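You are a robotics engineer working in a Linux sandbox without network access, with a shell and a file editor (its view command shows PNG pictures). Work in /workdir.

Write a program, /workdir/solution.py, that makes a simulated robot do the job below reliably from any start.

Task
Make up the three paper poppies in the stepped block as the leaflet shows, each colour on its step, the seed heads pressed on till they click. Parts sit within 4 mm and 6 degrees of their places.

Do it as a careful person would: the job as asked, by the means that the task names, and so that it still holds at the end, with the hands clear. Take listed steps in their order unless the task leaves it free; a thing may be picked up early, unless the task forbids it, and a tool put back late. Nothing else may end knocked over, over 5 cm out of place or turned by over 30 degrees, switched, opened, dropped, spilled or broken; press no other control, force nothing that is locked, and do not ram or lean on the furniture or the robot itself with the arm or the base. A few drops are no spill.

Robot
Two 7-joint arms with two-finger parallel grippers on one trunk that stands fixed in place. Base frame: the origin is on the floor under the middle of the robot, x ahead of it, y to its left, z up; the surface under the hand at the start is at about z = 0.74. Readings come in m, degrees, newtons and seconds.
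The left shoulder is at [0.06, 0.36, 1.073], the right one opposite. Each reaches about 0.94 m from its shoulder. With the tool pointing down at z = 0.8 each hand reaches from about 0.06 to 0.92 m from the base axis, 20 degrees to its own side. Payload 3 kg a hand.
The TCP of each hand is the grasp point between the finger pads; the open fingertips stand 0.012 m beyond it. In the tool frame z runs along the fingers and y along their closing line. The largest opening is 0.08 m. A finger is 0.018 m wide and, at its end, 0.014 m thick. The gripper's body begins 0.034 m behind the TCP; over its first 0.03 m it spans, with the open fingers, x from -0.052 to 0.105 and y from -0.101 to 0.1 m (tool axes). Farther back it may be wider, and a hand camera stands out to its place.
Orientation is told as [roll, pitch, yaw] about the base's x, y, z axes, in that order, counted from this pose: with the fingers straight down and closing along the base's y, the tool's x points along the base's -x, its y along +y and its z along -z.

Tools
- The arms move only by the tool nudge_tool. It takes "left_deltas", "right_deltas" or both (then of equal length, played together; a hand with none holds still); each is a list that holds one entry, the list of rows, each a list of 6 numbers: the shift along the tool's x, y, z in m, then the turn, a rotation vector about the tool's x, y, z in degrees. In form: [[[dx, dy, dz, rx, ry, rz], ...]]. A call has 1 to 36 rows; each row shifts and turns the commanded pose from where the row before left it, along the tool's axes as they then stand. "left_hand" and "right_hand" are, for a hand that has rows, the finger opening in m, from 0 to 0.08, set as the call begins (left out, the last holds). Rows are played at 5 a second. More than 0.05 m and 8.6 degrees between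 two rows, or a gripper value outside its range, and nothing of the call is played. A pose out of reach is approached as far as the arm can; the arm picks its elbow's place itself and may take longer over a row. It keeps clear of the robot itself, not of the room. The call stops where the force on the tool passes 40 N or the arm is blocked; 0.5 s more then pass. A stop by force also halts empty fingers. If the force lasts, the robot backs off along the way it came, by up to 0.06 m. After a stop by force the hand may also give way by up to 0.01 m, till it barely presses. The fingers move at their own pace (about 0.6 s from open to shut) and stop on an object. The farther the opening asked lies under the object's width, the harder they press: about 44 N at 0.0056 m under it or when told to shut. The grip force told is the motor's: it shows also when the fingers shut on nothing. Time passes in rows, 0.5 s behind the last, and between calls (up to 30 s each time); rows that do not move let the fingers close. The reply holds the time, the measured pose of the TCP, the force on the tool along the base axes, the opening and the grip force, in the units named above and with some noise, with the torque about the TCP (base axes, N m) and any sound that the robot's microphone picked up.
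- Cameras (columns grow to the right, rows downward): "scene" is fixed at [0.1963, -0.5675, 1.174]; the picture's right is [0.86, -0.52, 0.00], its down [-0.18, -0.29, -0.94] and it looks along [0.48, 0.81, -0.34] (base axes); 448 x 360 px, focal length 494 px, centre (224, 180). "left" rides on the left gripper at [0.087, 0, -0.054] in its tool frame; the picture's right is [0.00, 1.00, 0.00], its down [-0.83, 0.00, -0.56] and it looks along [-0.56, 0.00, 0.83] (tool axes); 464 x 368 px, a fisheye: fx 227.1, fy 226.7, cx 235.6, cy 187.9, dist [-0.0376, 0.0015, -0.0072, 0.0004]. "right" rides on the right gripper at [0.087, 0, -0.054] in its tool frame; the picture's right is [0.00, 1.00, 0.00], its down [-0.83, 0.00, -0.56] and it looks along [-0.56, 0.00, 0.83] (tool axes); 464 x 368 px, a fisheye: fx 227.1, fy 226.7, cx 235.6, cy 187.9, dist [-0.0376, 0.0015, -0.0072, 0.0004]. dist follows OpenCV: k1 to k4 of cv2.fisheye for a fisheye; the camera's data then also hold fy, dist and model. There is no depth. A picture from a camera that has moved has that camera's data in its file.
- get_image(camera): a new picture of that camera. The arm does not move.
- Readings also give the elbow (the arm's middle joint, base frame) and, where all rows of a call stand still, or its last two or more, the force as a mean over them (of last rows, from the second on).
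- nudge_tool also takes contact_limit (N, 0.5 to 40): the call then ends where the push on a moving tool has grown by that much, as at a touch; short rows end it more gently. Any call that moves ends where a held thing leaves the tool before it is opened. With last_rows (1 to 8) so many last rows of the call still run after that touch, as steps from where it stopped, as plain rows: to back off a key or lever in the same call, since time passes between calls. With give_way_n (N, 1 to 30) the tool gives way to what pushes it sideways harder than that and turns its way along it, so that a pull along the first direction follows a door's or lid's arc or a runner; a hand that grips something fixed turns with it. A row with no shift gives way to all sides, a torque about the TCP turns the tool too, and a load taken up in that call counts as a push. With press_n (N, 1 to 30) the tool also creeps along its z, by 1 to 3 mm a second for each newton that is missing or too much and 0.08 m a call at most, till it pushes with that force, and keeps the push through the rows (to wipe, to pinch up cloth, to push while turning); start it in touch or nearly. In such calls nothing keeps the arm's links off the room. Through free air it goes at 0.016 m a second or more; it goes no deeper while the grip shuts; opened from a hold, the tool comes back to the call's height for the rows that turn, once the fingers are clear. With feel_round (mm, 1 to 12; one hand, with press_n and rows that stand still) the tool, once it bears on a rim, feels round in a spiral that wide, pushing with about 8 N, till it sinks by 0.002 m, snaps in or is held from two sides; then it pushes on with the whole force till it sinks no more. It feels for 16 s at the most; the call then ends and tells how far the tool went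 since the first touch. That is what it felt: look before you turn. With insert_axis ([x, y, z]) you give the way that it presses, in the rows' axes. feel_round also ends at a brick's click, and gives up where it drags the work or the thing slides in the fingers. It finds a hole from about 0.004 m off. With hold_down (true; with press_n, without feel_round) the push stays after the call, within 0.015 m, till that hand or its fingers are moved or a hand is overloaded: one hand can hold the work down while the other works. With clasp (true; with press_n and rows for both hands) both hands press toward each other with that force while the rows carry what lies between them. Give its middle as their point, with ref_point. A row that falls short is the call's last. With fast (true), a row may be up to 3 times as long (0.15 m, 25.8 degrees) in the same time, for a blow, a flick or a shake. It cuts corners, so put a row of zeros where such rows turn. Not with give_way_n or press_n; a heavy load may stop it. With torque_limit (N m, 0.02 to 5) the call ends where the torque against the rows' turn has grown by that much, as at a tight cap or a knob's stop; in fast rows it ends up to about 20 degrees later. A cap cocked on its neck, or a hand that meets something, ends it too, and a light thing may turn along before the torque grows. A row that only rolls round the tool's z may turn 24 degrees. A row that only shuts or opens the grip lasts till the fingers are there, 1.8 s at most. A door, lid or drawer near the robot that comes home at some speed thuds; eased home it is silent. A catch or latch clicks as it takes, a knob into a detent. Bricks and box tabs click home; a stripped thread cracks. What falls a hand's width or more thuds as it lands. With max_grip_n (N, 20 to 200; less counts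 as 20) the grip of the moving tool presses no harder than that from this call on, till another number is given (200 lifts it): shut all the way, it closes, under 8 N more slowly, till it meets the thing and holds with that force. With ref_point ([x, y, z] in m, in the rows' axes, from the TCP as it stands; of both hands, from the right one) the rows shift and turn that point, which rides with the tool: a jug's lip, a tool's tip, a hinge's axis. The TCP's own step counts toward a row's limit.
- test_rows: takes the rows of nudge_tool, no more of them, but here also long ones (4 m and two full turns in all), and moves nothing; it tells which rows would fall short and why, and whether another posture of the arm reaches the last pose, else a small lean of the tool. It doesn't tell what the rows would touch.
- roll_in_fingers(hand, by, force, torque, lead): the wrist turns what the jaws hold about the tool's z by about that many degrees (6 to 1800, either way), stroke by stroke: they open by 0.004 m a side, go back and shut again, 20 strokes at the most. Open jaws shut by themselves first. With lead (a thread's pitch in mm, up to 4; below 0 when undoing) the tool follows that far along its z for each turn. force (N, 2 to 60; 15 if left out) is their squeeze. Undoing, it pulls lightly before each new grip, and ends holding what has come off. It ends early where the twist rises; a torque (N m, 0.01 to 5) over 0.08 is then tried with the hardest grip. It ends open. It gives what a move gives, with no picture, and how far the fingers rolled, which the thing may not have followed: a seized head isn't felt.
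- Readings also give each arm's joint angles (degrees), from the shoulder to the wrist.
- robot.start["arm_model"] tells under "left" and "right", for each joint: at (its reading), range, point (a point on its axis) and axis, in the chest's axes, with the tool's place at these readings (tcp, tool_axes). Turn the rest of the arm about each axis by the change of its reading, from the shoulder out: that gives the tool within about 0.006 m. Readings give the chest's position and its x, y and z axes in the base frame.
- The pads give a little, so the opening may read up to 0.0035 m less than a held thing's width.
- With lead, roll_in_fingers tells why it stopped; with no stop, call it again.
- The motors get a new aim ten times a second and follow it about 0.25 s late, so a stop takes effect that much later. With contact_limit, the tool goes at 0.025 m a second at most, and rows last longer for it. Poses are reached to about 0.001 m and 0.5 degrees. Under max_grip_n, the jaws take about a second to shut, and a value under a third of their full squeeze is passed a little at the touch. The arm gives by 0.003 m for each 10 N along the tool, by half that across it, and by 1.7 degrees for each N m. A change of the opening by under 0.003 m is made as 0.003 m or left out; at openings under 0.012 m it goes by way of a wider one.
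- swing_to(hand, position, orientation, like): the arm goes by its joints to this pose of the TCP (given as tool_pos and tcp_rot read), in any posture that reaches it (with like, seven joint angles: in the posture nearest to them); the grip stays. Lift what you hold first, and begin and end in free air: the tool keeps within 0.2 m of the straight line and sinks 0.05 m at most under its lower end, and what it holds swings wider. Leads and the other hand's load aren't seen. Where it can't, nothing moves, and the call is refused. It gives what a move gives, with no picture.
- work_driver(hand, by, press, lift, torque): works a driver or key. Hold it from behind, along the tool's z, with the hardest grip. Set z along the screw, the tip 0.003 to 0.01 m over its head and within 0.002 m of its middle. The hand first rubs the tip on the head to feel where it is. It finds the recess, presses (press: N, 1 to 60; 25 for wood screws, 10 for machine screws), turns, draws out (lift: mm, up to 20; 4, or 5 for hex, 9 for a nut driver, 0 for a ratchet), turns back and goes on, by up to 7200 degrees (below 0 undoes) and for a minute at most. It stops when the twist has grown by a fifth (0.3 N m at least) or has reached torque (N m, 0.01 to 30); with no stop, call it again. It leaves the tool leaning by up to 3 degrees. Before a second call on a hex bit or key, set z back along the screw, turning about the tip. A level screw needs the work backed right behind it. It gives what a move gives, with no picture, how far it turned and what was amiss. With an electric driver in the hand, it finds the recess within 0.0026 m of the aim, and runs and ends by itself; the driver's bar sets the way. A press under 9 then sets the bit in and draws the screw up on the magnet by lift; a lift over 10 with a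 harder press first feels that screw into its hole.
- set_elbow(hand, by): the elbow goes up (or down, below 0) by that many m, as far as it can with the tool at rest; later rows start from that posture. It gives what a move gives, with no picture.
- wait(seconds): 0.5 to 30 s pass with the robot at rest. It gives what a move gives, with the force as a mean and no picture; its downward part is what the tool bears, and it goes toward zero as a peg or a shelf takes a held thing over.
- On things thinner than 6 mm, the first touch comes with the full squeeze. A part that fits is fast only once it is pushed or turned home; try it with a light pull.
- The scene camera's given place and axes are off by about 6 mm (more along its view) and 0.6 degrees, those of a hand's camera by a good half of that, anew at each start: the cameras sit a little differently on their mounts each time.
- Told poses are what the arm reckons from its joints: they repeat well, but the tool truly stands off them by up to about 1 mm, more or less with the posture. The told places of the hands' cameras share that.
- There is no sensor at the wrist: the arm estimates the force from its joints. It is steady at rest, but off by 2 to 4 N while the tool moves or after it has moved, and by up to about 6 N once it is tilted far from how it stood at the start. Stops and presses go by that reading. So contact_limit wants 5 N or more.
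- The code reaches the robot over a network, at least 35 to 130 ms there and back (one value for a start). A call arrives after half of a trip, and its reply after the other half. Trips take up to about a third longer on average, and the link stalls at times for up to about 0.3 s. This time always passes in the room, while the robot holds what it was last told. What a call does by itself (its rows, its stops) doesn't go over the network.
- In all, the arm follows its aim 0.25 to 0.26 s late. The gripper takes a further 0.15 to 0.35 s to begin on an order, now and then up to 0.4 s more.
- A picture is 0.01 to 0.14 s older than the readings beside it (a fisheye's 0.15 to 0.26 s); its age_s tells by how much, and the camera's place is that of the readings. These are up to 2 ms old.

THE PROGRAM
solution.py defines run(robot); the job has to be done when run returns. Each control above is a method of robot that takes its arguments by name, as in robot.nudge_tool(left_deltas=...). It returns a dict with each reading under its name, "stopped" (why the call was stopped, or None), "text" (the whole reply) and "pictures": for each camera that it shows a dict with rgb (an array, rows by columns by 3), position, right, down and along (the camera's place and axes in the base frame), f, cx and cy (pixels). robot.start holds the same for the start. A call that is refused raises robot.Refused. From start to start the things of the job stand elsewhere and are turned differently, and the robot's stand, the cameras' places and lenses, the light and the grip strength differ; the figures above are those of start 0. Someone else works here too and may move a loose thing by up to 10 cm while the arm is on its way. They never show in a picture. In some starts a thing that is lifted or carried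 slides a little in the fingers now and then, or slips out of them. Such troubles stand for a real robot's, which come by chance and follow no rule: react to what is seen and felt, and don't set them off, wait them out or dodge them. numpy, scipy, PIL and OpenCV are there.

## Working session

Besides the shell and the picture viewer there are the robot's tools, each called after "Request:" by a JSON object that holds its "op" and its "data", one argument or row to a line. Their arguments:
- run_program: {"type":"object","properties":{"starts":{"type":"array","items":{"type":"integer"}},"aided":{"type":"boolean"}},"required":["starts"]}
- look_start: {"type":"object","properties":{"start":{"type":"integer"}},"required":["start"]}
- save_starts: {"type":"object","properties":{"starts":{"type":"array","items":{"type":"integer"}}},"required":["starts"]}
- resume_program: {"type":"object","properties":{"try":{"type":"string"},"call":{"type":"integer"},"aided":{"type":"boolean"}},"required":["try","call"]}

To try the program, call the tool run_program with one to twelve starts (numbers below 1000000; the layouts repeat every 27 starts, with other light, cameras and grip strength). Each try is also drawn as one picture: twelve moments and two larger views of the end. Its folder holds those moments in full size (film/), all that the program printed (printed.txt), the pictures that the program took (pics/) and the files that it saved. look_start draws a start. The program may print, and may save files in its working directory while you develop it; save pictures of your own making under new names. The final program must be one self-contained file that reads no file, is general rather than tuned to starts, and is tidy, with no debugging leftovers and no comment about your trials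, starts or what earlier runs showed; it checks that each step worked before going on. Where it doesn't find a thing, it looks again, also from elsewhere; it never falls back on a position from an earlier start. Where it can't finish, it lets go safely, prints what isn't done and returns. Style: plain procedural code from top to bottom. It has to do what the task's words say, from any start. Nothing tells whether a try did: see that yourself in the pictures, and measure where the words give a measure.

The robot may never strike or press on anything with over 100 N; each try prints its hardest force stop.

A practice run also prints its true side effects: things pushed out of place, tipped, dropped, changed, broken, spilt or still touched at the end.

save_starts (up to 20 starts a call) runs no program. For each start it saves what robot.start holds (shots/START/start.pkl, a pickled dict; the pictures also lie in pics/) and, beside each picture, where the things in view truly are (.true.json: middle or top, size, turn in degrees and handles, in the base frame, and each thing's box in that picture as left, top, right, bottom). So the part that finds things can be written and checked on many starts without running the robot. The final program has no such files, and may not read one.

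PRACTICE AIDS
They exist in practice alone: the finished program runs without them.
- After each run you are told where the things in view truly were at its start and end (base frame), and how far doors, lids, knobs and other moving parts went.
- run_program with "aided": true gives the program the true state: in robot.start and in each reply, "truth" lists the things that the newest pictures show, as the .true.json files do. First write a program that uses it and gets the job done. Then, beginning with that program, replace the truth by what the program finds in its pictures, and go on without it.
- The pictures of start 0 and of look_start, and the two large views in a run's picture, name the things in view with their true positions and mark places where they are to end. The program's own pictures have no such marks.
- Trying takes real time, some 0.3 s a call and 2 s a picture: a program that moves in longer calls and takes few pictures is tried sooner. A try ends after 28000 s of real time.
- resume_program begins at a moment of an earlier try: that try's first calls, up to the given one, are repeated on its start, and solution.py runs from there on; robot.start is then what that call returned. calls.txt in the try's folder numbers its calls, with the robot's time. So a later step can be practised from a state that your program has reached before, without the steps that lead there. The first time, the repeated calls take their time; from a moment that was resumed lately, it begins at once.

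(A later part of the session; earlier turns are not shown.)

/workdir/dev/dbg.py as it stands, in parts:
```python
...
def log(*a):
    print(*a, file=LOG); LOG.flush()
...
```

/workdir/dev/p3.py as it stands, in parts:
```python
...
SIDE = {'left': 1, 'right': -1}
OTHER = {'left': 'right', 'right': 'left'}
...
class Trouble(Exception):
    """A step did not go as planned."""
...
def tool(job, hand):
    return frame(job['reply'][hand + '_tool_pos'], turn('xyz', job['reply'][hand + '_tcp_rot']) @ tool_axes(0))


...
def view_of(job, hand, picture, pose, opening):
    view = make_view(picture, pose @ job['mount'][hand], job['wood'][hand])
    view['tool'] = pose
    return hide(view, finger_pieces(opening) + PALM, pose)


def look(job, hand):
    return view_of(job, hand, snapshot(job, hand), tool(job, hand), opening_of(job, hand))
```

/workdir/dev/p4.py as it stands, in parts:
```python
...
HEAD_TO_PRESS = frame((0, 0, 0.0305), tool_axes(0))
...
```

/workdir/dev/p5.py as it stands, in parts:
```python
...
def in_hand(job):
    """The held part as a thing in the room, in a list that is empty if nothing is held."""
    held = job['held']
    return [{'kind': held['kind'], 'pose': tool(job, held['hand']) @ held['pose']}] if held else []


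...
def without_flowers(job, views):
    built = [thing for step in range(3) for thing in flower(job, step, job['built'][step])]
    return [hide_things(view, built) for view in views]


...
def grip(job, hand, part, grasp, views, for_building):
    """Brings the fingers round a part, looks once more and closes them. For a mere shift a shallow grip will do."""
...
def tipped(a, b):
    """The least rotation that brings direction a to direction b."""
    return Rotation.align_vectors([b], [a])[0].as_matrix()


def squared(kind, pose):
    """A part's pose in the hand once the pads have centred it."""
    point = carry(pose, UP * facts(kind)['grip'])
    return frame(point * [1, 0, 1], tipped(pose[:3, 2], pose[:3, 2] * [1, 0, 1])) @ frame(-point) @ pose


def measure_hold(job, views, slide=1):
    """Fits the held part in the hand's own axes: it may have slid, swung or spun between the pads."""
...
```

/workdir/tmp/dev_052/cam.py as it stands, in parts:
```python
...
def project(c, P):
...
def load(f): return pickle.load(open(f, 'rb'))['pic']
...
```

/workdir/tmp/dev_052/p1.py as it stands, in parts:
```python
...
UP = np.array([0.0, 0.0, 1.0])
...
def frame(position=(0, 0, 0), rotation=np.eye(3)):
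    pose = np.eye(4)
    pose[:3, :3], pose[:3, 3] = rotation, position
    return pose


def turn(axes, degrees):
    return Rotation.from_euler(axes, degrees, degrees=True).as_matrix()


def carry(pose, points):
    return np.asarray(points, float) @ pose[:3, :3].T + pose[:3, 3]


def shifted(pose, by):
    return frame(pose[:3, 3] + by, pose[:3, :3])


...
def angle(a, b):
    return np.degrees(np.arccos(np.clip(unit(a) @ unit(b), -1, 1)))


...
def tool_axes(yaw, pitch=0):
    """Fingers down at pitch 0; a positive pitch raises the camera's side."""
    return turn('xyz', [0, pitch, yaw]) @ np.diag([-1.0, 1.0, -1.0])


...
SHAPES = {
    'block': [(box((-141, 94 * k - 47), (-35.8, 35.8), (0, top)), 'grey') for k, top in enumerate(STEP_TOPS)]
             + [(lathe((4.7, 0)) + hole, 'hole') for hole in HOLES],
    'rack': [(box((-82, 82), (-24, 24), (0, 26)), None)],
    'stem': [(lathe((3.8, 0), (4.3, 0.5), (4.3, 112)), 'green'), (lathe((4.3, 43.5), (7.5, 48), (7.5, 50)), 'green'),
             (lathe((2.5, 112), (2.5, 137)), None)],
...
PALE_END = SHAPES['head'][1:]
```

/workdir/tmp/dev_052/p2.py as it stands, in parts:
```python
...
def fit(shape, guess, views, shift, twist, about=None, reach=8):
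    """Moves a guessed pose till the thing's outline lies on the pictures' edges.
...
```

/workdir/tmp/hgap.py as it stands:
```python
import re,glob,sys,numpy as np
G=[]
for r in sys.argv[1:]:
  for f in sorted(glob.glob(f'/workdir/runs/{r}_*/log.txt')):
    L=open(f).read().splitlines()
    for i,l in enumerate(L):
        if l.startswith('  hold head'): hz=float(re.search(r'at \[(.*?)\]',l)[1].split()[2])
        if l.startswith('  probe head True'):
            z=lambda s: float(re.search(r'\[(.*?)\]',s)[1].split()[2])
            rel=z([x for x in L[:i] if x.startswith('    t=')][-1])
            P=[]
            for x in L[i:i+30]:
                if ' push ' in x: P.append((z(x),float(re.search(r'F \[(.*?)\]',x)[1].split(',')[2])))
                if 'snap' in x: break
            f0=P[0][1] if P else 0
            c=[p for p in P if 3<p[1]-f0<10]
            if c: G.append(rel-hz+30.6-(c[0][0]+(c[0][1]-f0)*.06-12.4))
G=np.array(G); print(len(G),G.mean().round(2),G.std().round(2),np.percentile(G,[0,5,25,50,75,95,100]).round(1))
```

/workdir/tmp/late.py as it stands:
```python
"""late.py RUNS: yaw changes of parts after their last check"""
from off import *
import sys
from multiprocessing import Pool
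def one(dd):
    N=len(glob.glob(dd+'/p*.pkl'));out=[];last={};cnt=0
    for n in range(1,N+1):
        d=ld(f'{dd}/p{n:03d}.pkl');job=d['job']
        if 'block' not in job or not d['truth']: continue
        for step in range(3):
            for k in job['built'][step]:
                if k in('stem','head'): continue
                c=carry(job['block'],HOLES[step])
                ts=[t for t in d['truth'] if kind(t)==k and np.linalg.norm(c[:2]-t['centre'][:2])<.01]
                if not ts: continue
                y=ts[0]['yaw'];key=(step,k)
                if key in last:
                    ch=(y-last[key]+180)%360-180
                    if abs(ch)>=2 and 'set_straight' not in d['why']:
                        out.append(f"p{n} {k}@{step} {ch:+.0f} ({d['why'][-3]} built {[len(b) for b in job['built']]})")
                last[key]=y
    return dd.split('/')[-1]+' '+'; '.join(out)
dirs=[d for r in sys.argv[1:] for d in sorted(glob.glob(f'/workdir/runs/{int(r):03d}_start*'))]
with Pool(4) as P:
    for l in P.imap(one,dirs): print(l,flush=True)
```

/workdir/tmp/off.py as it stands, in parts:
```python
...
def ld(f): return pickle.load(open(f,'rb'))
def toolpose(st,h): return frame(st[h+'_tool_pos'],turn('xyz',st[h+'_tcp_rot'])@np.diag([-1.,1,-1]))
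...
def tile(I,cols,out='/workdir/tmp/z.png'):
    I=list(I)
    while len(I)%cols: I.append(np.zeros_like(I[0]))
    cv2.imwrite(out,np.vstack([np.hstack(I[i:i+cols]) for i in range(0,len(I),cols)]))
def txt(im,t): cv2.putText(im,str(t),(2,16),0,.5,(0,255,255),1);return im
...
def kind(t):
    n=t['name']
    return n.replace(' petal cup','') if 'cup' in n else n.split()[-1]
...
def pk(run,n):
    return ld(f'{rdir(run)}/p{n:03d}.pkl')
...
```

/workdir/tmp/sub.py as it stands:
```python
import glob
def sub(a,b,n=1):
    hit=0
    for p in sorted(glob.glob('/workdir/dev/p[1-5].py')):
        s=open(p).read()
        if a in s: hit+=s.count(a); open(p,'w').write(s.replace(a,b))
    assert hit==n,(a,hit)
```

```bash
cd /workdir/tmp; cat > sw.py <<'EOF'
from off import *
from multiprocessing import Pool
def cases(dd):
    L=open(dd+'/log.txt').read().splitlines(); out=[]; pic=0; st=None
    for l in L:
        if l.startswith('  pic'): pic=int(l.split()[1])
        if l.startswith('OVER'): st='over'
        if l.startswith('PUT'): st='put'
        if l.startswith('  hold head') or 'head does not sit in the hand' in l:
            out.append((dd,st,[pic] if st=='over' else [pic-1,pic]))
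    return out
def prep(c):
    dd,st,ns=c; D=[ld(f'{dd}/p{n:03d}.pkl') for n in ns]; job=D[-1]['job']; h=D[-1]['hand']
    views=[view_of(job,h,d['pic'],toolpose(d['state'],h),d['state'][h+'_opening']) for d in D]
    views=[{**v,'pose':job['mount'][h]} for v in without_flowers(job,views)]
    T=toolpose(D[-1]['state'],h)
    t=min((t for t in D[-1]['truth'] if kind(t)=='head'),key=lambda t:np.linalg.norm(t['centre']-T[:3,3]))
    return job,views,T,t
def one(c):
    job,views,T,t=prep(c); last=squared('head',job['held']['pose'])
    pad=np.array([0,0,.005]); grip=frame(last[:3,3]+last[:3,2]*((pad-last[:3,3])@last[:3,2]))
    R=[]
    for sw in (-45,-30,-15,0,15,30,45):
        b=max((fit(SHAPES['head'],grip@frame([0,0,dz],turn('y',sw))@np.linalg.inv(grip)@last,views,np.array([1,.3,2]),np.array([.3,3,0]),about=grip,reach=8) for dz in (-.003,.003)),key=lambda f:f[1])
        R.append((round(b[1],2),round(angle((T@b[0])[:3,2],UP))))
    return c[0][-12:],c[1],c[2][-1],t['tilt'],R
if __name__=='__main__':
    C=[c for r in sys.argv[1:] for dd in sorted(glob.glob(f'/workdir/runs/{r}_start*')) for c in cases(dd)]
    with Pool(4) as P: R=P.map(one,C)
    pickle.dump(R,open('sw.pkl','wb'))
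    for st,nom in(('over',45),('put',0)):
        Q=[r for r in R if r[1]==st]; print(st,len(Q))
        M=np.array([[x[0] for x in r[4]] for r in Q if abs(r[3]-nom)<4]); print(np.percentile(M,[1,50,99],axis=0))
        for r in Q:
            if abs(r[3]-nom)>5 or abs(max(r[4])[1]-r[3])>7: print(r[0],r[2],r[3],' '.join(f'{m:.2f}/{a}' for m,a in r[4]))
EOF
time python3 sw.py 044 050 052 056 057 058 | cut -c1-150 | head -90
```

```text
over 202
[[0.2  0.29 0.34 0.68 0.55 0.45 0.4 ]
 [0.24 0.33 0.39 0.8  0.77 0.5  0.52]
 [0.3  0.37 0.44 0.94 0.94 0.56 0.85]]
/044_start82 123 45 0.25/1 0.34/17 0.39/31 0.81/47 0.81/53 0.50/76 0.48/90
/044_start83 118 45 0.25/0 0.32/15 0.40/31 0.71/48 0.91/53 0.52/74 0.79/97
/044_start83 127 45 0.22/1 0.33/17 0.40/31 0.74/46 0.79/53 0.52/76 0.81/97
/044_start98 132 45 0.24/1 0.34/15 0.38/30 0.74/50 0.76/54 0.48/75 0.54/91
/044_start99 140 45 0.24/1 0.33/17 0.39/30 0.64/44 0.77/54 0.47/74 0.45/91
/044_start99 165 45 0.24/1 0.33/17 0.38/31 0.73/45 0.73/54 0.47/74 0.47/91
050_start113 126 45 0.24/1 0.33/16 0.43/31 0.71/46 0.77/53 0.52/76 0.52/87
050_start113 144 45 0.28/1 0.33/17 0.39/31 0.71/48 0.71/53 0.52/76 0.50/87
050_start121 142 45 0.27/2 0.32/16 0.39/30 0.76/49 0.84/53 0.47/75 0.71/96
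050_start121 161 45 0.25/1 0.33/17 0.34/31 0.75/47 0.80/53 0.50/76 0.40/91
050_start121 170 43 0.25/0 0.33/16 0.35/29 0.88/49 0.90/51 0.46/75 0.50/87
050_start128 112 45 0.24/2 0.34/17 0.41/31 0.73/45 0.76/53 0.50/74 0.50/90
050_start129 118 46 0.24/1 0.33/17 0.38/31 0.77/48 0.87/54 0.52/75 0.59/89
050_start129 137 45 0.26/0 0.33/16 0.36/30 0.77/51 0.77/53 0.50/74 0.52/88
050_start129 146 45 0.25/1 0.33/16 0.36/31 0.84/49 0.87/53 0.52/74 0.48/87
052_start132 121 46 0.24/1 0.33/17 0.40/32 0.70/48 0.70/54 0.48/76 0.48/91
052_start132 130 45 0.24/1 0.33/17 0.39/31 0.68/47 0.75/53 0.50/74 0.55/89
052_start134 108 45 0.21/1 0.33/17 0.40/30 0.91/50 0.91/53 0.52/76 0.76/97
052_start138 141 45 0.23/1 0.35/17 0.42/31 0.80/47 0.79/52 0.52/76 0.82/97
052_start140 112 45 0.25/1 0.34/17 0.38/30 0.81/51 0.84/53 0.50/75 0.50/87
052_start140 121 46 0.20/1 0.30/17 0.38/31 0.78/49 0.80/54 0.47/76 0.55/89
052_start140 130 45 0.23/1 0.32/17 0.38/31 0.70/47 0.77/54 0.50/76 0.53/88
052_start141 131 45 0.21/2 0.29/16 0.39/30 0.88/49 0.88/53 0.50/74 0.50/87
052_start141 140 45 0.23/1 0.33/17 0.39/31 0.74/50 0.82/53 0.50/74 0.50/88
052_start142 113 45 0.25/1 0.30/17 0.34/31 0.68/49 0.71/53 0.48/76 0.53/91
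052_start143 106 45 0.25/1 0.33/17 0.38/30 0.71/47 0.74/53 0.52/76 0.52/91
052_start143 124 45 0.26/3 0.32/17 0.38/30 0.82/48 0.90/53 0.50/76 0.48/87
056_start144 119 45 0.26/3 0.34/17 0.38/30 0.84/49 0.88/53 0.50/76 0.44/91
056_start146 95 45 0.25/1 0.35/17 0.40/31 0.89/50 0.89/53 0.52/76 0.50/88
056_start146 104 47 0.22/0 0.30/16 0.36/31 0.75/48 0.85/54 0.50/75 0.85/95
056_start147 119 45 0.16/1 0.22/14 0.26/30 0.68/46 0.64/54 0.41/75 0.79/94
056_start147 128 45 0.25/1 0.36/15 0.44/30 0.70/48 0.76/52 0.52/74 0.77/94
056_start147 137 45 0.24/1 0.34/16 0.40/31 0.79/48 0.81/52 0.52/74 0.84/97
056_start148 115 45 0.26/1 0.33/15 0.40/31 0.76/47 0.76/53 0.50/76 0.39/91
056_start148 124 45 0.22/0 0.29/15 0.32/31 0.74/48 0.79/52 0.48/75 0.79/97
056_start149 126 45 0.26/2 0.36/17 0.41/31 0.79/49 0.81/53 0.48/76 0.65/92
056_start150 110 45 0.25/1 0.33/16 0.38/30 0.59/48 0.68/54 0.50/75 0.52/91
056_start151 107 45 0.26/2 0.31/16 0.36/31 0.81/49 0.86/53 0.50/75 0.53/91
056_start151 141 45 0.26/1 0.34/17 0.39/31 0.90/50 0.90/53 0.50/76 0.50/87
056_start153 146 45 0.23/1 0.29/16 0.40/31 0.78/51 0.86/53 0.48/76 0.91/97
056_start153 155 45 0.24/1 0.32/17 0.39/31 0.79/50 0.88/53 0.48/74 0.84/98
056_start153 164 45 0.23/1 0.32/17 0.40/31 0.76/49 0.71/53 0.48/74 0.85/96
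056_start154 110 45 0.22/1 0.31/17 0.36/30 0.71/49 0.82/54 0.52/76 0.55/91
056_start154 119 45 0.23/2 0.46/17 0.36/30 0.80/49 0.88/53 0.50/75 0.59/91
056_start155 121 45 0.23/1 0.34/17 0.38/30 0.81/49 0.81/53 0.52/76 0.48/88
057_start156 183 45 0.24/1 0.34/17 0.41/30 0.72/48 0.74/54 0.52/76 0.50/87
057_start158 120 45 0.23/1 0.34/17 0.38/31 0.76/50 0.79/53 0.52/74 0.50/91
057_start158 173 45 0.23/1 0.34/17 0.39/30 0.76/49 0.81/53 0.50/76 0.50/91
057_start159 182 51 0.24/2 0.33/16 0.40/31 0.74/51 0.85/55 0.48/75 0.64/94
057_start163 103 45 0.22/1 0.33/17 0.42/31 0.68/47 0.74/53 0.52/76 0.59/92
057_start164 187 45 0.22/1 0.33/17 0.41/31 0.84/50 0.84/53 0.49/76 0.68/99
057_start165 109 45 0.24/1 0.30/15 0.41/30 0.73/49 0.73/53 0.52/74 0.50/90
057_start165 175 45 0.22/1 0.32/16 0.41/30 0.71/47 0.76/53 0.52/74 0.50/87
057_start165 237 45 0.26/3 0.33/17 0.41/30 0.76/50 0.79/53 0.52/74 0.50/91
058_start162 121 45 0.24/1 0.34/15 0.39/31 0.78/49 0.81/53 0.50/74 0.52/87
058_start170 113 45 0.23/1 0.33/17 0.39/31 0.80/46 0.84/53 0.50/75 0.45/87
058_start170 144 27 0.59/1 0.87/22 0.87/30 0.82/34 0.45/60 0.45/75 0.38/91
058_start171 133 11 0.72/2 0.87/16 0.78/24 0.42/44 0.42/61 0.46/75 0.00/90
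058_start171 134 11 0.71/2 0.91/16 0.83/24 0.47/43 0.39/61 0.46/75 0.00/90
058_start171 135 11 0.68/1 0.85/17 0.76/24 0.44/43 0.42/60 0.46/74 0.03/91
058_start171 229 44 0.22/1 0.33/17 0.38/30 0.73/49 0.75/52 0.47/75 0.44/90
put 200
[[0.   0.4  0.66 0.74 0.56 0.35 0.38]
 [0.38 0.7  0.95 1.   0.83 0.56 0.6 ]
 [0.6  0.85 1.   1.   1.   0.88 0.78]]
/044_start44 115 1 0.48/44 0.67/30 1.00/9 1.00/1 0.88/11 0.60/27 0.55/47
/044_start83 122 1 0.48/45 0.82/30 1.00/13 1.00/0 1.00/12 0.94/27 0.78/46
/044_start83 131 1 0.42/45 0.79/30 0.97/12 0.97/0 1.00/13 0.74/27 0.74/46
/044_start87 116 0 0.44/45 0.72/30 0.98/10 0.98/2 0.80/12 0.57/28 0.53/45
/044_start87 134 1 0.34/46 0.66/30 0.88/12 0.88/1 0.65/13 0.51/28 0.55/47
/044_start89 113 2 0.45/45 0.61/30 0.98/10 0.98/1 0.82/12 0.55/27 0.54/46
/044_start89 122 1 0.51/47 0.73/30 1.00/12 1.00/1 0.87/12 0.62/27 0.62/45
/044_start90 128 0 0.51/45 0.83/30 1.00/12 1.00/1 0.86/13 0.62/28 0.74/47
/044_start96 132 1 0.39/45 0.72/30 1.00/12 1.00/1 0.83/12 0.68/28 0.73/46
/044_start97 166 0 0.59/45 0.76/29 1.00/12 1.00/0 1.00/13 0.69/27 0.77/48
/044_start98 145 0 0.28/45 0.78/30 0.97/12 1.00/0 1.00/12 0.61/30 0.70/46
/044_start99 135 0 0.45/45 0.63/30 0.98/10 0.98/2 0.62/12 0.46/27 0.48/45
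/044_start99 144 1 0.50/45 0.66/30 0.97/13 0.94/1 0.81/13 0.53/28 0.57/45
050_start103 139 1 0.59/47 0.75/30 1.00/13 1.00/2 0.76/12 0.52/30 0.69/45
050_start103 148 0 0.43/45 0.57/30 0.79/11 0.84/1 0.85/11 0.48/32 0.59/46
050_start113 130 1 0.03/45 0.65/30 1.00/10 0.98/1 0.79/14 0.57/28 0.65/46
050_start113 139 1 0.23/45 0.80/30 1.00/12 1.00/1 0.95/13 0.50/28 0.61/47
050_start113 148 0 0.00/45 0.81/30 1.00/13 1.00/1 0.76/13 0.52/28 0.58/46
050_start115 135 1 0.29/45 0.62/30 1.00/13 1.00/1 0.71/13 0.52/28 0.61/47
050_start115 144 1 0.35/45 0.62/30 1.00/9 1.00/2 0.84/12 0.53/27 0.60/47
050_start121 165 1 0.41/46 0.61/30 1.00/12 1.00/0 0.86/13 0.58/28 0.65/45
real	0m51.171s
user	1m35.380s
sys	0m3.905s
```

```bash
cd /workdir/tmp; cat > t6.py <<'EOF'
import pickle,numpy as np
R=pickle.load(open('sw.pkl','rb'))
for r in R:
    if r[1]=='put' and (r[3]>3 or r[4][3][0]<.85): print(r[0],r[2],r[3],' '.join(f'{m:.2f}/{a}' for m,a in r[4]))
EOF
python3 t6.py; cat > t3.py <<'EOF'
from off import *
I=[]
for r,s,n in ((56,148,115),(56,148,117),(56,148,119),(56,148,128),(58,170,144),(58,170,148)):
    d=pk((r,s),n); im=np.ascontiguousarray(d['pic']['rgb'][130:330,140:330,::-1]); im=cv2.resize(im,None,fx=2,fy=2,interpolation=cv2.INTER_CUBIC)
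    I.append(txt(im,(s,n)))
    T=toolpose(d['state'],d['hand'])
    for t in d['truth']:
        if kind(t)=='head' and np.linalg.norm(t['centre']-T[:3,3])<.1: print(n,carry(np.linalg.inv(T),t['centre'])*1000,t['tilt'],t['yaw'],t['foot_top_z'])
tile(I,3)
EOF
python3 t3.py
```

```text
/044_start92 119 2 0.28/44 0.55/30 0.76/12 0.80/0 0.68/14 0.52/28 0.50/45
050_start103 148 0 0.43/45 0.57/30 0.79/11 0.84/1 0.85/11 0.48/32 0.59/46
050_start121 174 2 0.48/46 0.55/30 0.72/12 0.76/1 0.62/13 0.50/30 0.44/45
050_start122 141 0 0.30/44 0.53/30 0.83/13 0.84/1 0.74/14 0.63/28 0.56/46
050_start128 116 0 0.30/45 0.35/30 0.60/10 0.59/1 0.48/14 0.29/30 0.35/46
050_start128 125 0 0.34/45 0.52/29 0.77/11 0.82/2 0.79/11 0.42/28 0.57/47
052_start133 124 4 0.47/45 0.79/29 0.97/12 1.00/1 0.95/12 0.59/28 0.72/46
052_start136 116 1 0.08/45 0.57/30 0.62/12 0.60/1 0.62/14 0.43/28 0.36/46
052_start140 116 7 0.37/46 0.51/30 0.90/9 1.00/1 1.00/11 0.70/27 0.59/46
052_start142 117 4 0.25/45 0.58/30 0.95/11 1.00/0 0.82/13 0.61/28 0.58/46
056_start148 119 17 0.17/45 0.48/30 0.95/12 1.00/0 0.95/14 0.75/28 0.64/46
056_start151 111 0 0.38/45 0.65/30 0.84/10 0.84/1 0.67/12 0.53/28 0.50/45
056_start152 131 0 0.30/45 0.49/30 0.74/12 0.79/2 0.77/12 0.39/32 0.48/46
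056_start153 168 0 0.30/46 0.45/30 0.76/12 0.80/1 0.57/13 0.37/29 0.40/44
057_start161 247 4 0.00/45 0.74/30 1.00/12 1.00/1 0.85/13 0.65/28 0.55/47
058_start170 148 4 0.40/46 0.64/30 0.92/12 1.00/1 0.97/12 0.66/27 0.71/46
058_start171 139 25 0.05/46 0.53/30 0.45/15 0.73/1 0.85/13 0.68/28 0.39/46
058_start171 141 25 0.02/46 0.50/30 0.49/14 0.75/1 0.75/12 0.41/28 0.39/44
058_start171 143 26 0.00/45 0.44/30 0.46/14 0.69/2 0.76/13 0.40/28 0.38/46
058_start171 247 51 0.00/45 0.47/31 0.65/15 0.72/1 1.00/16 0.97/29 0.95/46
115 [-12.72  -0.38   5.26] 45 -90.0 [0.988, 1.022]
117 [ -7.13 -19.84  57.95] 28 -65.0 [0.991, 1.03]
119 [-2.42 -0.01 16.49] 17 -36.0 [0.915, 0.951]
128 [-1.82  0.38 15.9 ] 1 -69.0 [0.931, 0.962]
144 [-13.72  -0.61   0.57] 27 -65.0 [0.99, 1.028]
148 [-1.98  0.08 14.9 ] 4 -20.0 [0.919, 0.952]
```

View /workdir/tmp/z.png

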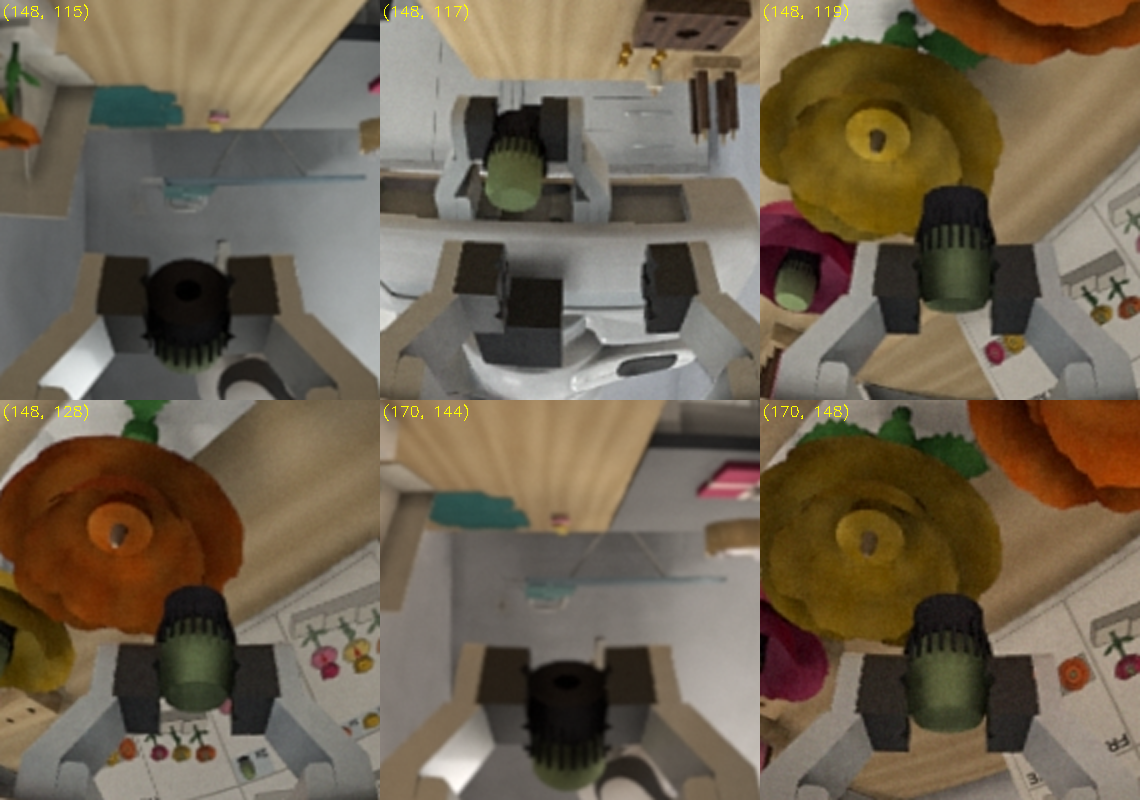

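```bash
cd /workdir/tmp; for r in 041 044 050 052 056 058; do grep -h "probe head" ../runs/${r}_*/log.txt | awk '{print $3,$5}'; done | sort | uniq -c; for r in 041 044 050 052 056 058; do grep -l "probe head False" ../runs/${r}_*/log.txt; done
cat > tk.py <<'EOF'
from off import *
from multiprocessing import Pool
def cases(dd):
    L=open(dd+'/log.txt').read().splitlines(); out=[]; pic=0; st=None
    for l in L:
        if l.startswith('  pic'): pic=int(l.split()[1])
        if l.startswith('OVER'): st='over'
        if l.startswith('PUT'): st='put'
        if l.startswith('  hold head') and st=='over': out.append((dd,pic))
    return out
def prep(c):
    dd,n=c; D=[ld(f'{dd}/p{k:03d}.pkl') for k in (n,n+1,n+2)]; job=D[0]['job']; g,h=D[0]['hand'],D[1]['hand']
    views=[view_of(job,h,d['pic'],toolpose(d['state'],h),d['state'][h+'_opening']) for d in D[1:]]
    G=toolpose(D[2]['state'],g)
    t=min((t for t in D[2]['truth'] if kind(t)=='head'),key=lambda t:np.linalg.norm(t['centre']-G[:3,3]))
    return job,views,G,t
def one(c):
  try:
    job,views,G,t=prep(c); head=G@squared('head',job['held']['pose']); pivot=G@frame([0,0,.005]); R=[]
    for sw in (-36,-18,0,18,36):
        g=pivot@frame(rotation=turn('y',sw))@np.linalg.inv(pivot)@head
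        p,m=fit(PALE_END,g,views,2,.5,about=frame(carry(g,UP*.03)),reach=10)
        R.append((m,*((carry(p,UP*.03)-carry(head,UP*.03))@G[:3,:3]*1000),angle(g[:3,2],UP)))
    return c[0][-12:],c[1],t['tilt'],np.array(R)
  except Exception as e: return None
if __name__=='__main__':
    C=[c for r in sys.argv[1:] for dd in sorted(glob.glob(f'/workdir/runs/{r}_start*')) for c in cases(dd)]
    with Pool(4) as P: R=[r for r in P.map(one,C) if r]
    pickle.dump(R,open('tk.pkl','wb'))
    N=np.array([r[3] for r in R if abs(r[2]-45)<4]); print(len(N))
    print('match',np.percentile(N[:,:,0],[0,2,50,98,100],axis=0)); print('shift of nominal',np.percentile(N[:,2,1:4],[0,2,50,98,100],axis=0))
    print('z shift of +-18',np.percentile(N[:,[1,3],3],[0,2,50,98,100],axis=0).T)
    for r in R:
        if abs(r[2]-45)>3: print(r[0],r[1],r[2],' '.join(f'{x[0]:.2f}({x[1]:.0f},{x[3]:.0f})/{x[4]:.0f}' for x in r[3]))
EOF
time python3 tk.py 041 044 050 052 056 057 058
```

```text
     12 False 3
    175 True 1
     18 True 2
../runs/058_start171/log.txt
229
match [[0.15 0.23 0.25 0.2  0.02]
 [0.18 0.27 0.33 0.24 0.05]
 [0.3  0.42 0.49 0.39 0.45]
 [0.42 0.52 0.61 0.53 0.56]
 [0.47 0.58 0.64 0.56 0.6 ]]
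shift of nominal [[-3.87 -1.46 -0.65]
 [-3.4  -0.9   0.2 ]
 [-1.83  0.15  1.88]
 [-0.46  1.01  3.07]
 [ 0.25  1.72  3.76]]
z shift of +-18 [[-8.51 -6.11 -4.28 -2.29 -1.65]
 [ 2.31  3.26  4.84  6.15  6.7 ]]
052_start133 120 50 0.33(6,-13)/9 0.44(2,-6)/27 0.57(-2,0)/45 0.47(-4,4)/63 0.41(3,5)/81
056_start148 115 28 0.27(3,-16)/9 0.60(-3,-8)/27 0.48(-5,-4)/45 0.54(-3,1)/63 0.11(5,14)/81
057_start159 182 51 0.33(7,-13)/9 0.39(3,-6)/27 0.47(-1,2)/45 0.42(-2,5)/63 0.38(3,8)/81
058_start170 144 27 0.38(4,-15)/9 0.47(-1,-7)/27 0.41(-3,-5)/45 0.50(2,-1)/63 0.06(6,17)/81
058_start171 135 11 0.44(3,-15)/9 0.49(-2,-10)/27 0.39(-5,-6)/45 0.04(2,9)/63 0.01(5,14)/81
real	0m17.706s
user	0m31.198s
sys	0m2.834s
```

```bash
cd /workdir/tmp; cat > tk2.py <<'EOF'
from tk import *
def one(c):
  try:
    job,views,G,t=prep(c); head=G@squared('head',job['held']['pose']); pivot=G@frame([0,0,.005]); R=[]
    for sw in (-36,-18,0,18,36):
        g=pivot@frame(rotation=turn('y',sw))@np.linalg.inv(pivot)@head
        p,m=fit(PALE_END,g,views,2,.5,about=frame(carry(g,UP*.03)),reach=24)
        d=(carry(p,UP*.03)-carry(g,UP*.03))
        down=views[0]['pose'][:3,1]
        b=[]
        for v in views:
            c0=project(v,carry(g,UP*.0255)); r,q=np.nonzero(v['pale']&v['open']); near=np.hypot(r-c0[1],q-c0[0])<40
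            b.append(np.median(r[near])-c0[1] if near.sum()>30 else 99)
        R.append((m,d@down*1000,np.mean(b)))
    return c[0][-12:],c[1],t['tilt'],np.array(R)
  except Exception as e: return None
if __name__=='__main__':
    C=[c for r in sys.argv[1:] for dd in sorted(glob.glob(f'/workdir/runs/{r}_start*')) for c in cases(dd)]
    with Pool(4) as P: R=[r for r in P.map(one,C) if r]
    N=np.array([r[3] for r in R if abs(r[2]-45)<4]); print(len(N))
    for k,n in enumerate(('match','fit down mm','blob px')): print(n); print(np.percentile(N[:,:,k],[0,2,50,98,100],axis=0))
    for r in R:
        if abs(r[2]-45)>3: print(r[0],r[1],r[2],r[3][2])
EOF
time python3 tk2.py 041 044 050 052 056 057 058
```

```text
229
match
[[0.15 0.19 0.19 0.2  0.22]
 [0.17 0.27 0.33 0.24 0.29]
 [0.31 0.42 0.49 0.38 0.45]
 [0.42 0.54 0.61 0.51 0.61]
 [0.45 0.59 0.64 0.56 0.68]]
fit down mm
[[-7.07 -5.04 -2.01  2.06  7.12]
 [-6.25 -4.64 -1.54  3.66 10.65]
 [-3.96 -3.43 -0.44  4.84 11.89]
 [-1.87 -1.37  1.08  6.65 13.83]
 [-1.12 -0.93  2.03  7.49 14.52]]
blob px
[[-16.6  -12.89  -6.04   3.37  14.17]
 [-15.71 -11.91  -5.1    4.46  15.44]
 [-11.59  -8.03  -1.17   8.39  19.51]
 [ -6.65  -3.15   3.72  13.24  24.24]
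 [ -4.76  -1.18   5.49  14.89  25.7 ]]
052_start133 120 50 [0.57 1.23 3.81]
056_start148 115 28 [0.48 6.28 8.51]
057_start159 182 51 [ 0.47 -0.64  0.31]
058_start170 144 27 [0.4  5.54 6.32]
058_start171 135 11 [ 0.39  7.46 11.1 ]
real	0m18.370s
user	0m33.256s
sys	0m2.689s
```

```bash
cd /workdir/tmp; cat > t7.py <<'EOF'
import re,glob,numpy as np,collections
n=collections.Counter()
for f in sorted(glob.glob('/workdir/runs/0[2-5]*_*/log.txt')):
    if int(f.split('/')[-2][:3])<27: continue
    first=False
    for l in open(f):
        if l.startswith('PUT'): first=True
        m=re.match(r'  hold (\w+).*? m([\d.]+) at \[(.*?)\] change \[(.*?)\] ([\d.]+)deg est-true \[(.*?)\] tilt ([\d.]+)/(\d+)',l)
        if m and first:
            first=False; n[m[1]]+=1
            ch=np.array(m[4].split(),float)
            if np.linalg.norm(ch)>(3.5 if m[1]!='head' else 2.2) or float(m[5])>5 or abs(float(m[7])-int(m[8]))>5: print(f.split('/')[-2],l.strip()[:150])
        if l.startswith('TROUBLE') and 'sit in the hand' in l: print(f.split('/')[-2],l.strip())
print(n)
EOF
python3 t7.py | cut -c1-170 | tail -45
```

```text
029_start65 hold small yellow m0.50 at [-3.5 -1.2 27.2] change [-3.8 -1.2 -1.9] 7.4deg est-true [ 3.3  1.4 -0. ] tilt 7.2/14 yaw 6/-78.0
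029_start66 hold head m1.00 at [-0.3  0.  33. ] change [0.  0.  2.8] 1.1deg est-true [-1.1  1.7  0.2] tilt 1.0/2 yaw 121/-51.0
041_start78 hold head m0.95 at [ 0.4  0.1 32.7] change [0.1 0.1 2.4] 0.9deg est-true [ 0.1  0.7 -0.7] tilt 0.8/1 yaw 135/157.0
050_start103 hold head m0.92 at [-0.2  0.  32.6] change [0.  0.  2.5] 0.7deg est-true [-1.1  2.2  0.2] tilt 0.6/0 yaw 112/130.0
050_start122 hold collar m0.71 at [ 0.7  0.  23. ] change [0.2 0.  3.5] 0.0deg est-true [-1.8 -0.3  0.1] tilt 0.1/0 yaw 124/124.0
050_start129 hold collar m0.74 at [ 0.4 -0.1 23.2] change [ 0.3 -0.1  3.7] 0.4deg est-true [0.2 0.6 0.4] tilt 0.3/0 yaw -150/29.0
052_start140 hold head m1.00 at [-0.5 -0.  31. ] change [ 0.  -0.   1.2] 0.0deg est-true [-0.9  1.  -1. ] tilt 0.2/7 yaw 42/-63.0
056_start146 hold collar m0.73 at [ 0.6 -0.1 24.6] change [ 0.7 -0.1  6.2] 1.7deg est-true [-0.8  0.5  0.7] tilt 1.6/1 yaw -63/-64.0
056_start148 hold head m1.00 at [-0.5 -0.1 31.5] change [ 0.  -0.1  1.6] 0.4deg est-true [-1.2  1.8  0.5] tilt 0.4/17 yaw 122/-36.0
056_start151 hold collar m0.76 at [ 0.1  0.1 29.7] change [ 0.2  0.1 10.7] 0.8deg est-true [-0.   0.9 -0.4] tilt 0.7/1 yaw 100/-79.0
057_start159 hold head m1.00 at [ 0.2 -0.  33.5] change [ 0.1 -0.   2.7] 0.9deg est-true [ 0.7 -0.8 -0.8] tilt 1.0/1 yaw 115/-56.0
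058_start171 TROUBLE the head does not sit in the hand as it should match 0.11764705882352941
058_start171 TROUBLE the head does not sit in the hand as it should match 0.11428571428571428
058_start171 hold head m0.70 at [ 0.2 -0.1 31.7] change [ 0.1 -0.1  1.6] 0.5deg est-true [-0.7  1.3 -0.8] tilt 0.7/25 yaw 110/-88.0
Counter({'stem': 300, 'collar': 299, 'small': 299, 'large': 298, 'head': 297})
```

```bash
cd /workdir/tmp; cat > t5.py <<'EOF'
from sub import sub
sub('''    """The other hand holds the head by its black end; the builder takes it by the top."""
    taker = job['builder']
    giver = OTHER[taker]
''','''    """The other hand holds the head by its black end; the builder takes it by the top.

    A head that has swung between the pads would be taken over askew, so it is set down and taken up afresh.
    """
    held, taker = job['held'], job['builder']
    giver = OTHER[taker]
''')
sub('''    measure_hold(job, [look(job, giver)])
    head = in_hand(job)[0]['pose']
    axes = tool_axes(-90 * SIDE[taker], -45)
    grasp = frame(carry(head, HEAD_TO_PRESS[:3, 3]), tipped(axes[:, 2], -head[:3, 2]) @ axes)
''','''    expected = tool(job, giver) @ squared('head', held['pose'])
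    axes = tool_axes(-90 * SIDE[taker], -45)
    grasp = frame(carry(expected, HEAD_TOP), tipped(axes[:, 2], -expected[:3, 2]) @ axes)
''')
sub('''    head, match = fit(PALE_END, head, views, 2, 0.5, about=grasp, reach=10)
    if match < 0.15:
        raise Trouble('the head is not seen in the other hand')
    grasp = frame(carry(head, HEAD_TO_PRESS[:3, 3]), grasp[:3, :3])
''','''    head, match = fit(PALE_END, expected, views, 2, 0.5, about=grasp, reach=24)
    if match < 0.15 or abs((head - expected)[:3, 3] @ views[0]['pose'][:3, 1]) > 0.0035:
        held['for_building'] = False
        raise Trouble('the head does not sit in the hand as it should')
    grasp = frame(carry(head, HEAD_TOP), grasp[:3, :3])
''')
sub("    job['held'].update(hand=taker, pose","    held.update(hand=taker, pose")
sub("HEAD_TO_PRESS = frame((0, 0, 0.0305), tool_axes(0))","HEAD_TOP = UP * 0.0305")
sub("top = mouth + UP * (0.0305 + how['seat'] + 0.0015 - how['meets'])","top = mouth + HEAD_TOP + UP * (how['seat'] + 0.0015 - how['meets'])")
sub("shifted(spot, UP * 0.001)) > 0.012:","shifted(spot, UP * 0.001)) > 0.018:")
EOF
python3 t5.py; grep -n "HEAD_TO_PRESS" ../dev/p*.py ../dev/dbg.py; cd ../runs; for s in 162 166 168 169 170 171; do echo == $s; awk '/^PUT small orange/{f=1} f' 058_start$s/log.txt | grep -A14 "TAKE head.*build=False" | grep "TAKE\|TROUBLE\|set_fingers\|feel short" | cut -c1-170 | head -14; done; cd ../tmp; python3 hgap.py 058; python3 late.py 58
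```

```text
== 162
TAKE head at [506.2 330.2 748.9] build=False (array([0., 0., 1.]),) [(4.0, 'l', 11, 0), (3.7, 'l', 11, 12), (3.6, 'l', -4, 0)]
  feel short [ 0.3  0.5 -0.2]
    t=694 l n=7 set_fingers [520.9 334.  753.9] [0.2, 0.0, 15.1] F [-0.1, -0.3, 1.4] op 0.0171  
TAKE head at [503.5 141.2 748.8] build=False (array([0., 0., 1.]),) [(3.9, 'l', 6, 0), (3.8, 'r', 6, 0), (3.6, 'l', 6, 12)]
  feel short [ 0.4 -0.6  0.4]
    t=728 l n=7 set_fingers [503.7 156.4 754.4] [0.0, 0.0, 3.0] F [-0.6, 2.8, 1.3] op 0.0307  
== 166
TAKE head at [774.8  20.5 749.1] build=False (array([0., 0., 1.]),) [(2.9, 'l', -106, 0), (2.7, 'l', -16, 26), (2.7, 'l', -106, 8)]
TROUBLE the head is not where it was match 0.0
TAKE head at [853.1  -2.2 749.1] build=False (array([0., 0., 1.]),) [(-2.0, 'l', -206, 35), (-2.0, 'l', -26, 31), (-2.5, 'l', -212, 35)]
  feel short [0.4 0.1 0.6]
TAKE head at [728.1 -31.4 749.1] build=False (array([0., 0., 1.]),) [(2.8, 'l', -26, 12), (2.8, 'l', -11, 12), (2.8, 'r', -11, 12)]
  feel short [ 0.1 -0.2 -0.4]
    t=887 l n=7 set_fingers [719.1 -45.2 756.4] [0.2, -12.2, -25.5] F [-1.3, -0.4, 0.9] op 0.0306  
TAKE head at [545.8  13.3 739.9] build=False (array([0., 0., 1.]),) [(3.4, 'l', -105, 22), (3.4, 'l', -120, 22), (3.4, 'l', -90, 22)]
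  feel short [-0.1 -0.1  0.1]
    t=1192 l n=7 set_fingers [546.5  16.4 760.5] [-0.2, 21.8, -104.8] F [-0.6, -1.7, 0.0] op 0.0178  
== 168
TAKE head at [862.4 -54.5 749.1] build=False (array([0., 0., 1.]),) [(-2.0, 'r', -167, 31), (-2.5, 'r', -156, 30), (-2.8, 'r', -182, 31)]
  feel short [0.4 0.8 0.2]
    t=691 r n=7 set_fingers [874.  -52.6 761.3] [-8.2, 29.9, -171.9] F [-0.3, 2.2, 0.0] op 0.017  
TAKE head at [617.4 232.8 749. ] build=False (array([-0.7,  0. ,  1. ]),) [(-0.7, 'l', 0, 26), (-0.9, 'r', 0, 26), (-0.9, 'l', -4, 31)]
  feel short [ 0.2  0.3 -0.3]
    t=819 l n=7 set_fingers [609.6 216.9 756.7] [0.1, -26.0, 2.2] F [1.5, 2.5, 0.8] op 0.0304  
TAKE head at [639.2 100.5 749.4] build=False (array([-0.7,  0. ,  1. ]),) [(0.5, 'l', -1, 17), (0.5, 'l', -1, 17), (0.4, 'r', -1, 17)]
  feel short [-0.4  0.1 -0.2]
    t=950 l n=7 set_fingers [622.2 100.9 756.1] [-0.1, -17.2, -0.1] F [0.6, -0.3, -0.1] op 0.0172  
TAKE head at [447.3  47.6 770.9] build=False (array([0., 0., 1.]),) [(3.4, 'l', -105, 22), (3.4, 'l', -90, 22), (3.4, 'l', -75, 22)]
  feel short [-0.2 -0.1  0.4]
    t=1078 l n=7 set_fingers [447.5  45.7 760.7] [-0.1, 22.0, -105.3] F [-0.1, 0.3, -2.1] op 0.0168  
== 169
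TAKE head at [404.6 294.9 749. ] build=False (array([0., 0., 1.]),) [(3.9, 'l', 25, 0), (3.9, 'r', 25, 0), (3.6, 'l', -50, 0)]
  feel short [ 0.3  0.  -0.4]
    t=734 l n=7 set_fingers [412.  281.5 753.6] [0.1, 0.1, 27.1] F [0.3, 1.9, 0.6] op 0.0304  
TAKE head at [579.9 104.9 748.9] build=False (array([0., 0., 1.]),) [(2.7, 'r', -244, 12), (2.5, 'r', -244, 17), (2.5, 'r', -244, 17)]
  feel short [ 0.1  0.1 -0.3]
    t=777 r n=7 set_fingers [568.   97.4 755.5] [0.0, -12.1, 117.7] F [-1.9, -1.9, 0.3] op 0.0304  
== 170
TAKE head at [450.9  21.5 748.8] build=False (array([0., 0., 1.]),) [(4.0, 'l', -66, 0), (4.0, 'r', -246, 0), (4.0, 'r', 24, 0)]
  feel short [-0.2  0.2  0. ]
    t=858 l n=7 set_fingers [457.    8.4 754.1] [0.0, -0.1, -68.3] F [-0.5, -1.4, 0.5] op 0.0168  
TAKE head at [683.4 188.5 749. ] build=False (array([0., 0., 1.]),) [(-0.7, 'r', 30, 26), (-0.8, 'l', 30, 26), (-0.9, 'r', 26, 31)]
  feel short [ 0.3 -0.5 -0.3]
    t=900 r n=7 set_fingers [663.9 177.6 756.6] [0.0, -26.0, 28.7] F [0.2, -0.7, 0.9] op 0.0172  
TAKE head at [665.2 291.5 748.9] build=False (array([-0.7, -0. ,  1. ]),) [(-1.5, 'l', 19, 26), (-1.8, 'l', 15, 31), (-1.8, 'l', 4, 26)]
  feel short [ 0.6 -0.3 -0.7]
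    t=1114 l n=7 set_fingers [660.5 275.7 756.4] [0.3, -26.0, 13.1] F [-1.8, -0.4, -0.7] op 0.0311  
== 171
TAKE head at [594.8 249.2 749. ] build=False (array([0., 0., 1.]),) [(1.4, 'l', -16, 22), (1.3, 'l', -16, 26), (1.3, 'l', -16, 26)]
  feel short [ 0.7 -0.2 -0.1]
    t=809 l n=7 set_fingers [583.4 238.5 756.3] [-0.2, -21.7, -18.9] F [-0.1, -0.9, 1.2] op 0.0302  
15 2.44 0.38 [1.7 1.8 2.3 2.4 2.7 3.  3. ]
058_start162 
058_start166 
058_start168 
058_start169 
058_start170 
058_start171 p187 collar@2 +4 (sight built [4, 4, 4]); p187 large pink@2 +5 (sight built [4, 4, 4]); p187 small pink@2 +6 (sight built [4, 4, 4]); p189 collar@2 -2 (sight built [4, 4, 4]); p189 small pink@2 +3 (sight built [4, 4, 4]); p191 collar@2 -3 (check_seated built [4, 4, 4]); p191 large pink@2 -4 (check_seated built [4, 4, 4]); p191 small pink@2 -7 (check_seated built [4, 4, 4]); p234 small pink@2 +3 (sight built [4, 4, 4]); p242 large pink@2 -3 (sight built [4, 4, 4]); p242 small pink@2 -2 (sight built [4, 4, 4]); p246 collar@2 +4 (sight built [4, 4, 4]); p246 large pink@2 +5 (sight built [4, 4, 4]); p246 small pink@2 +5 (sight built [4, 4, 4])
```

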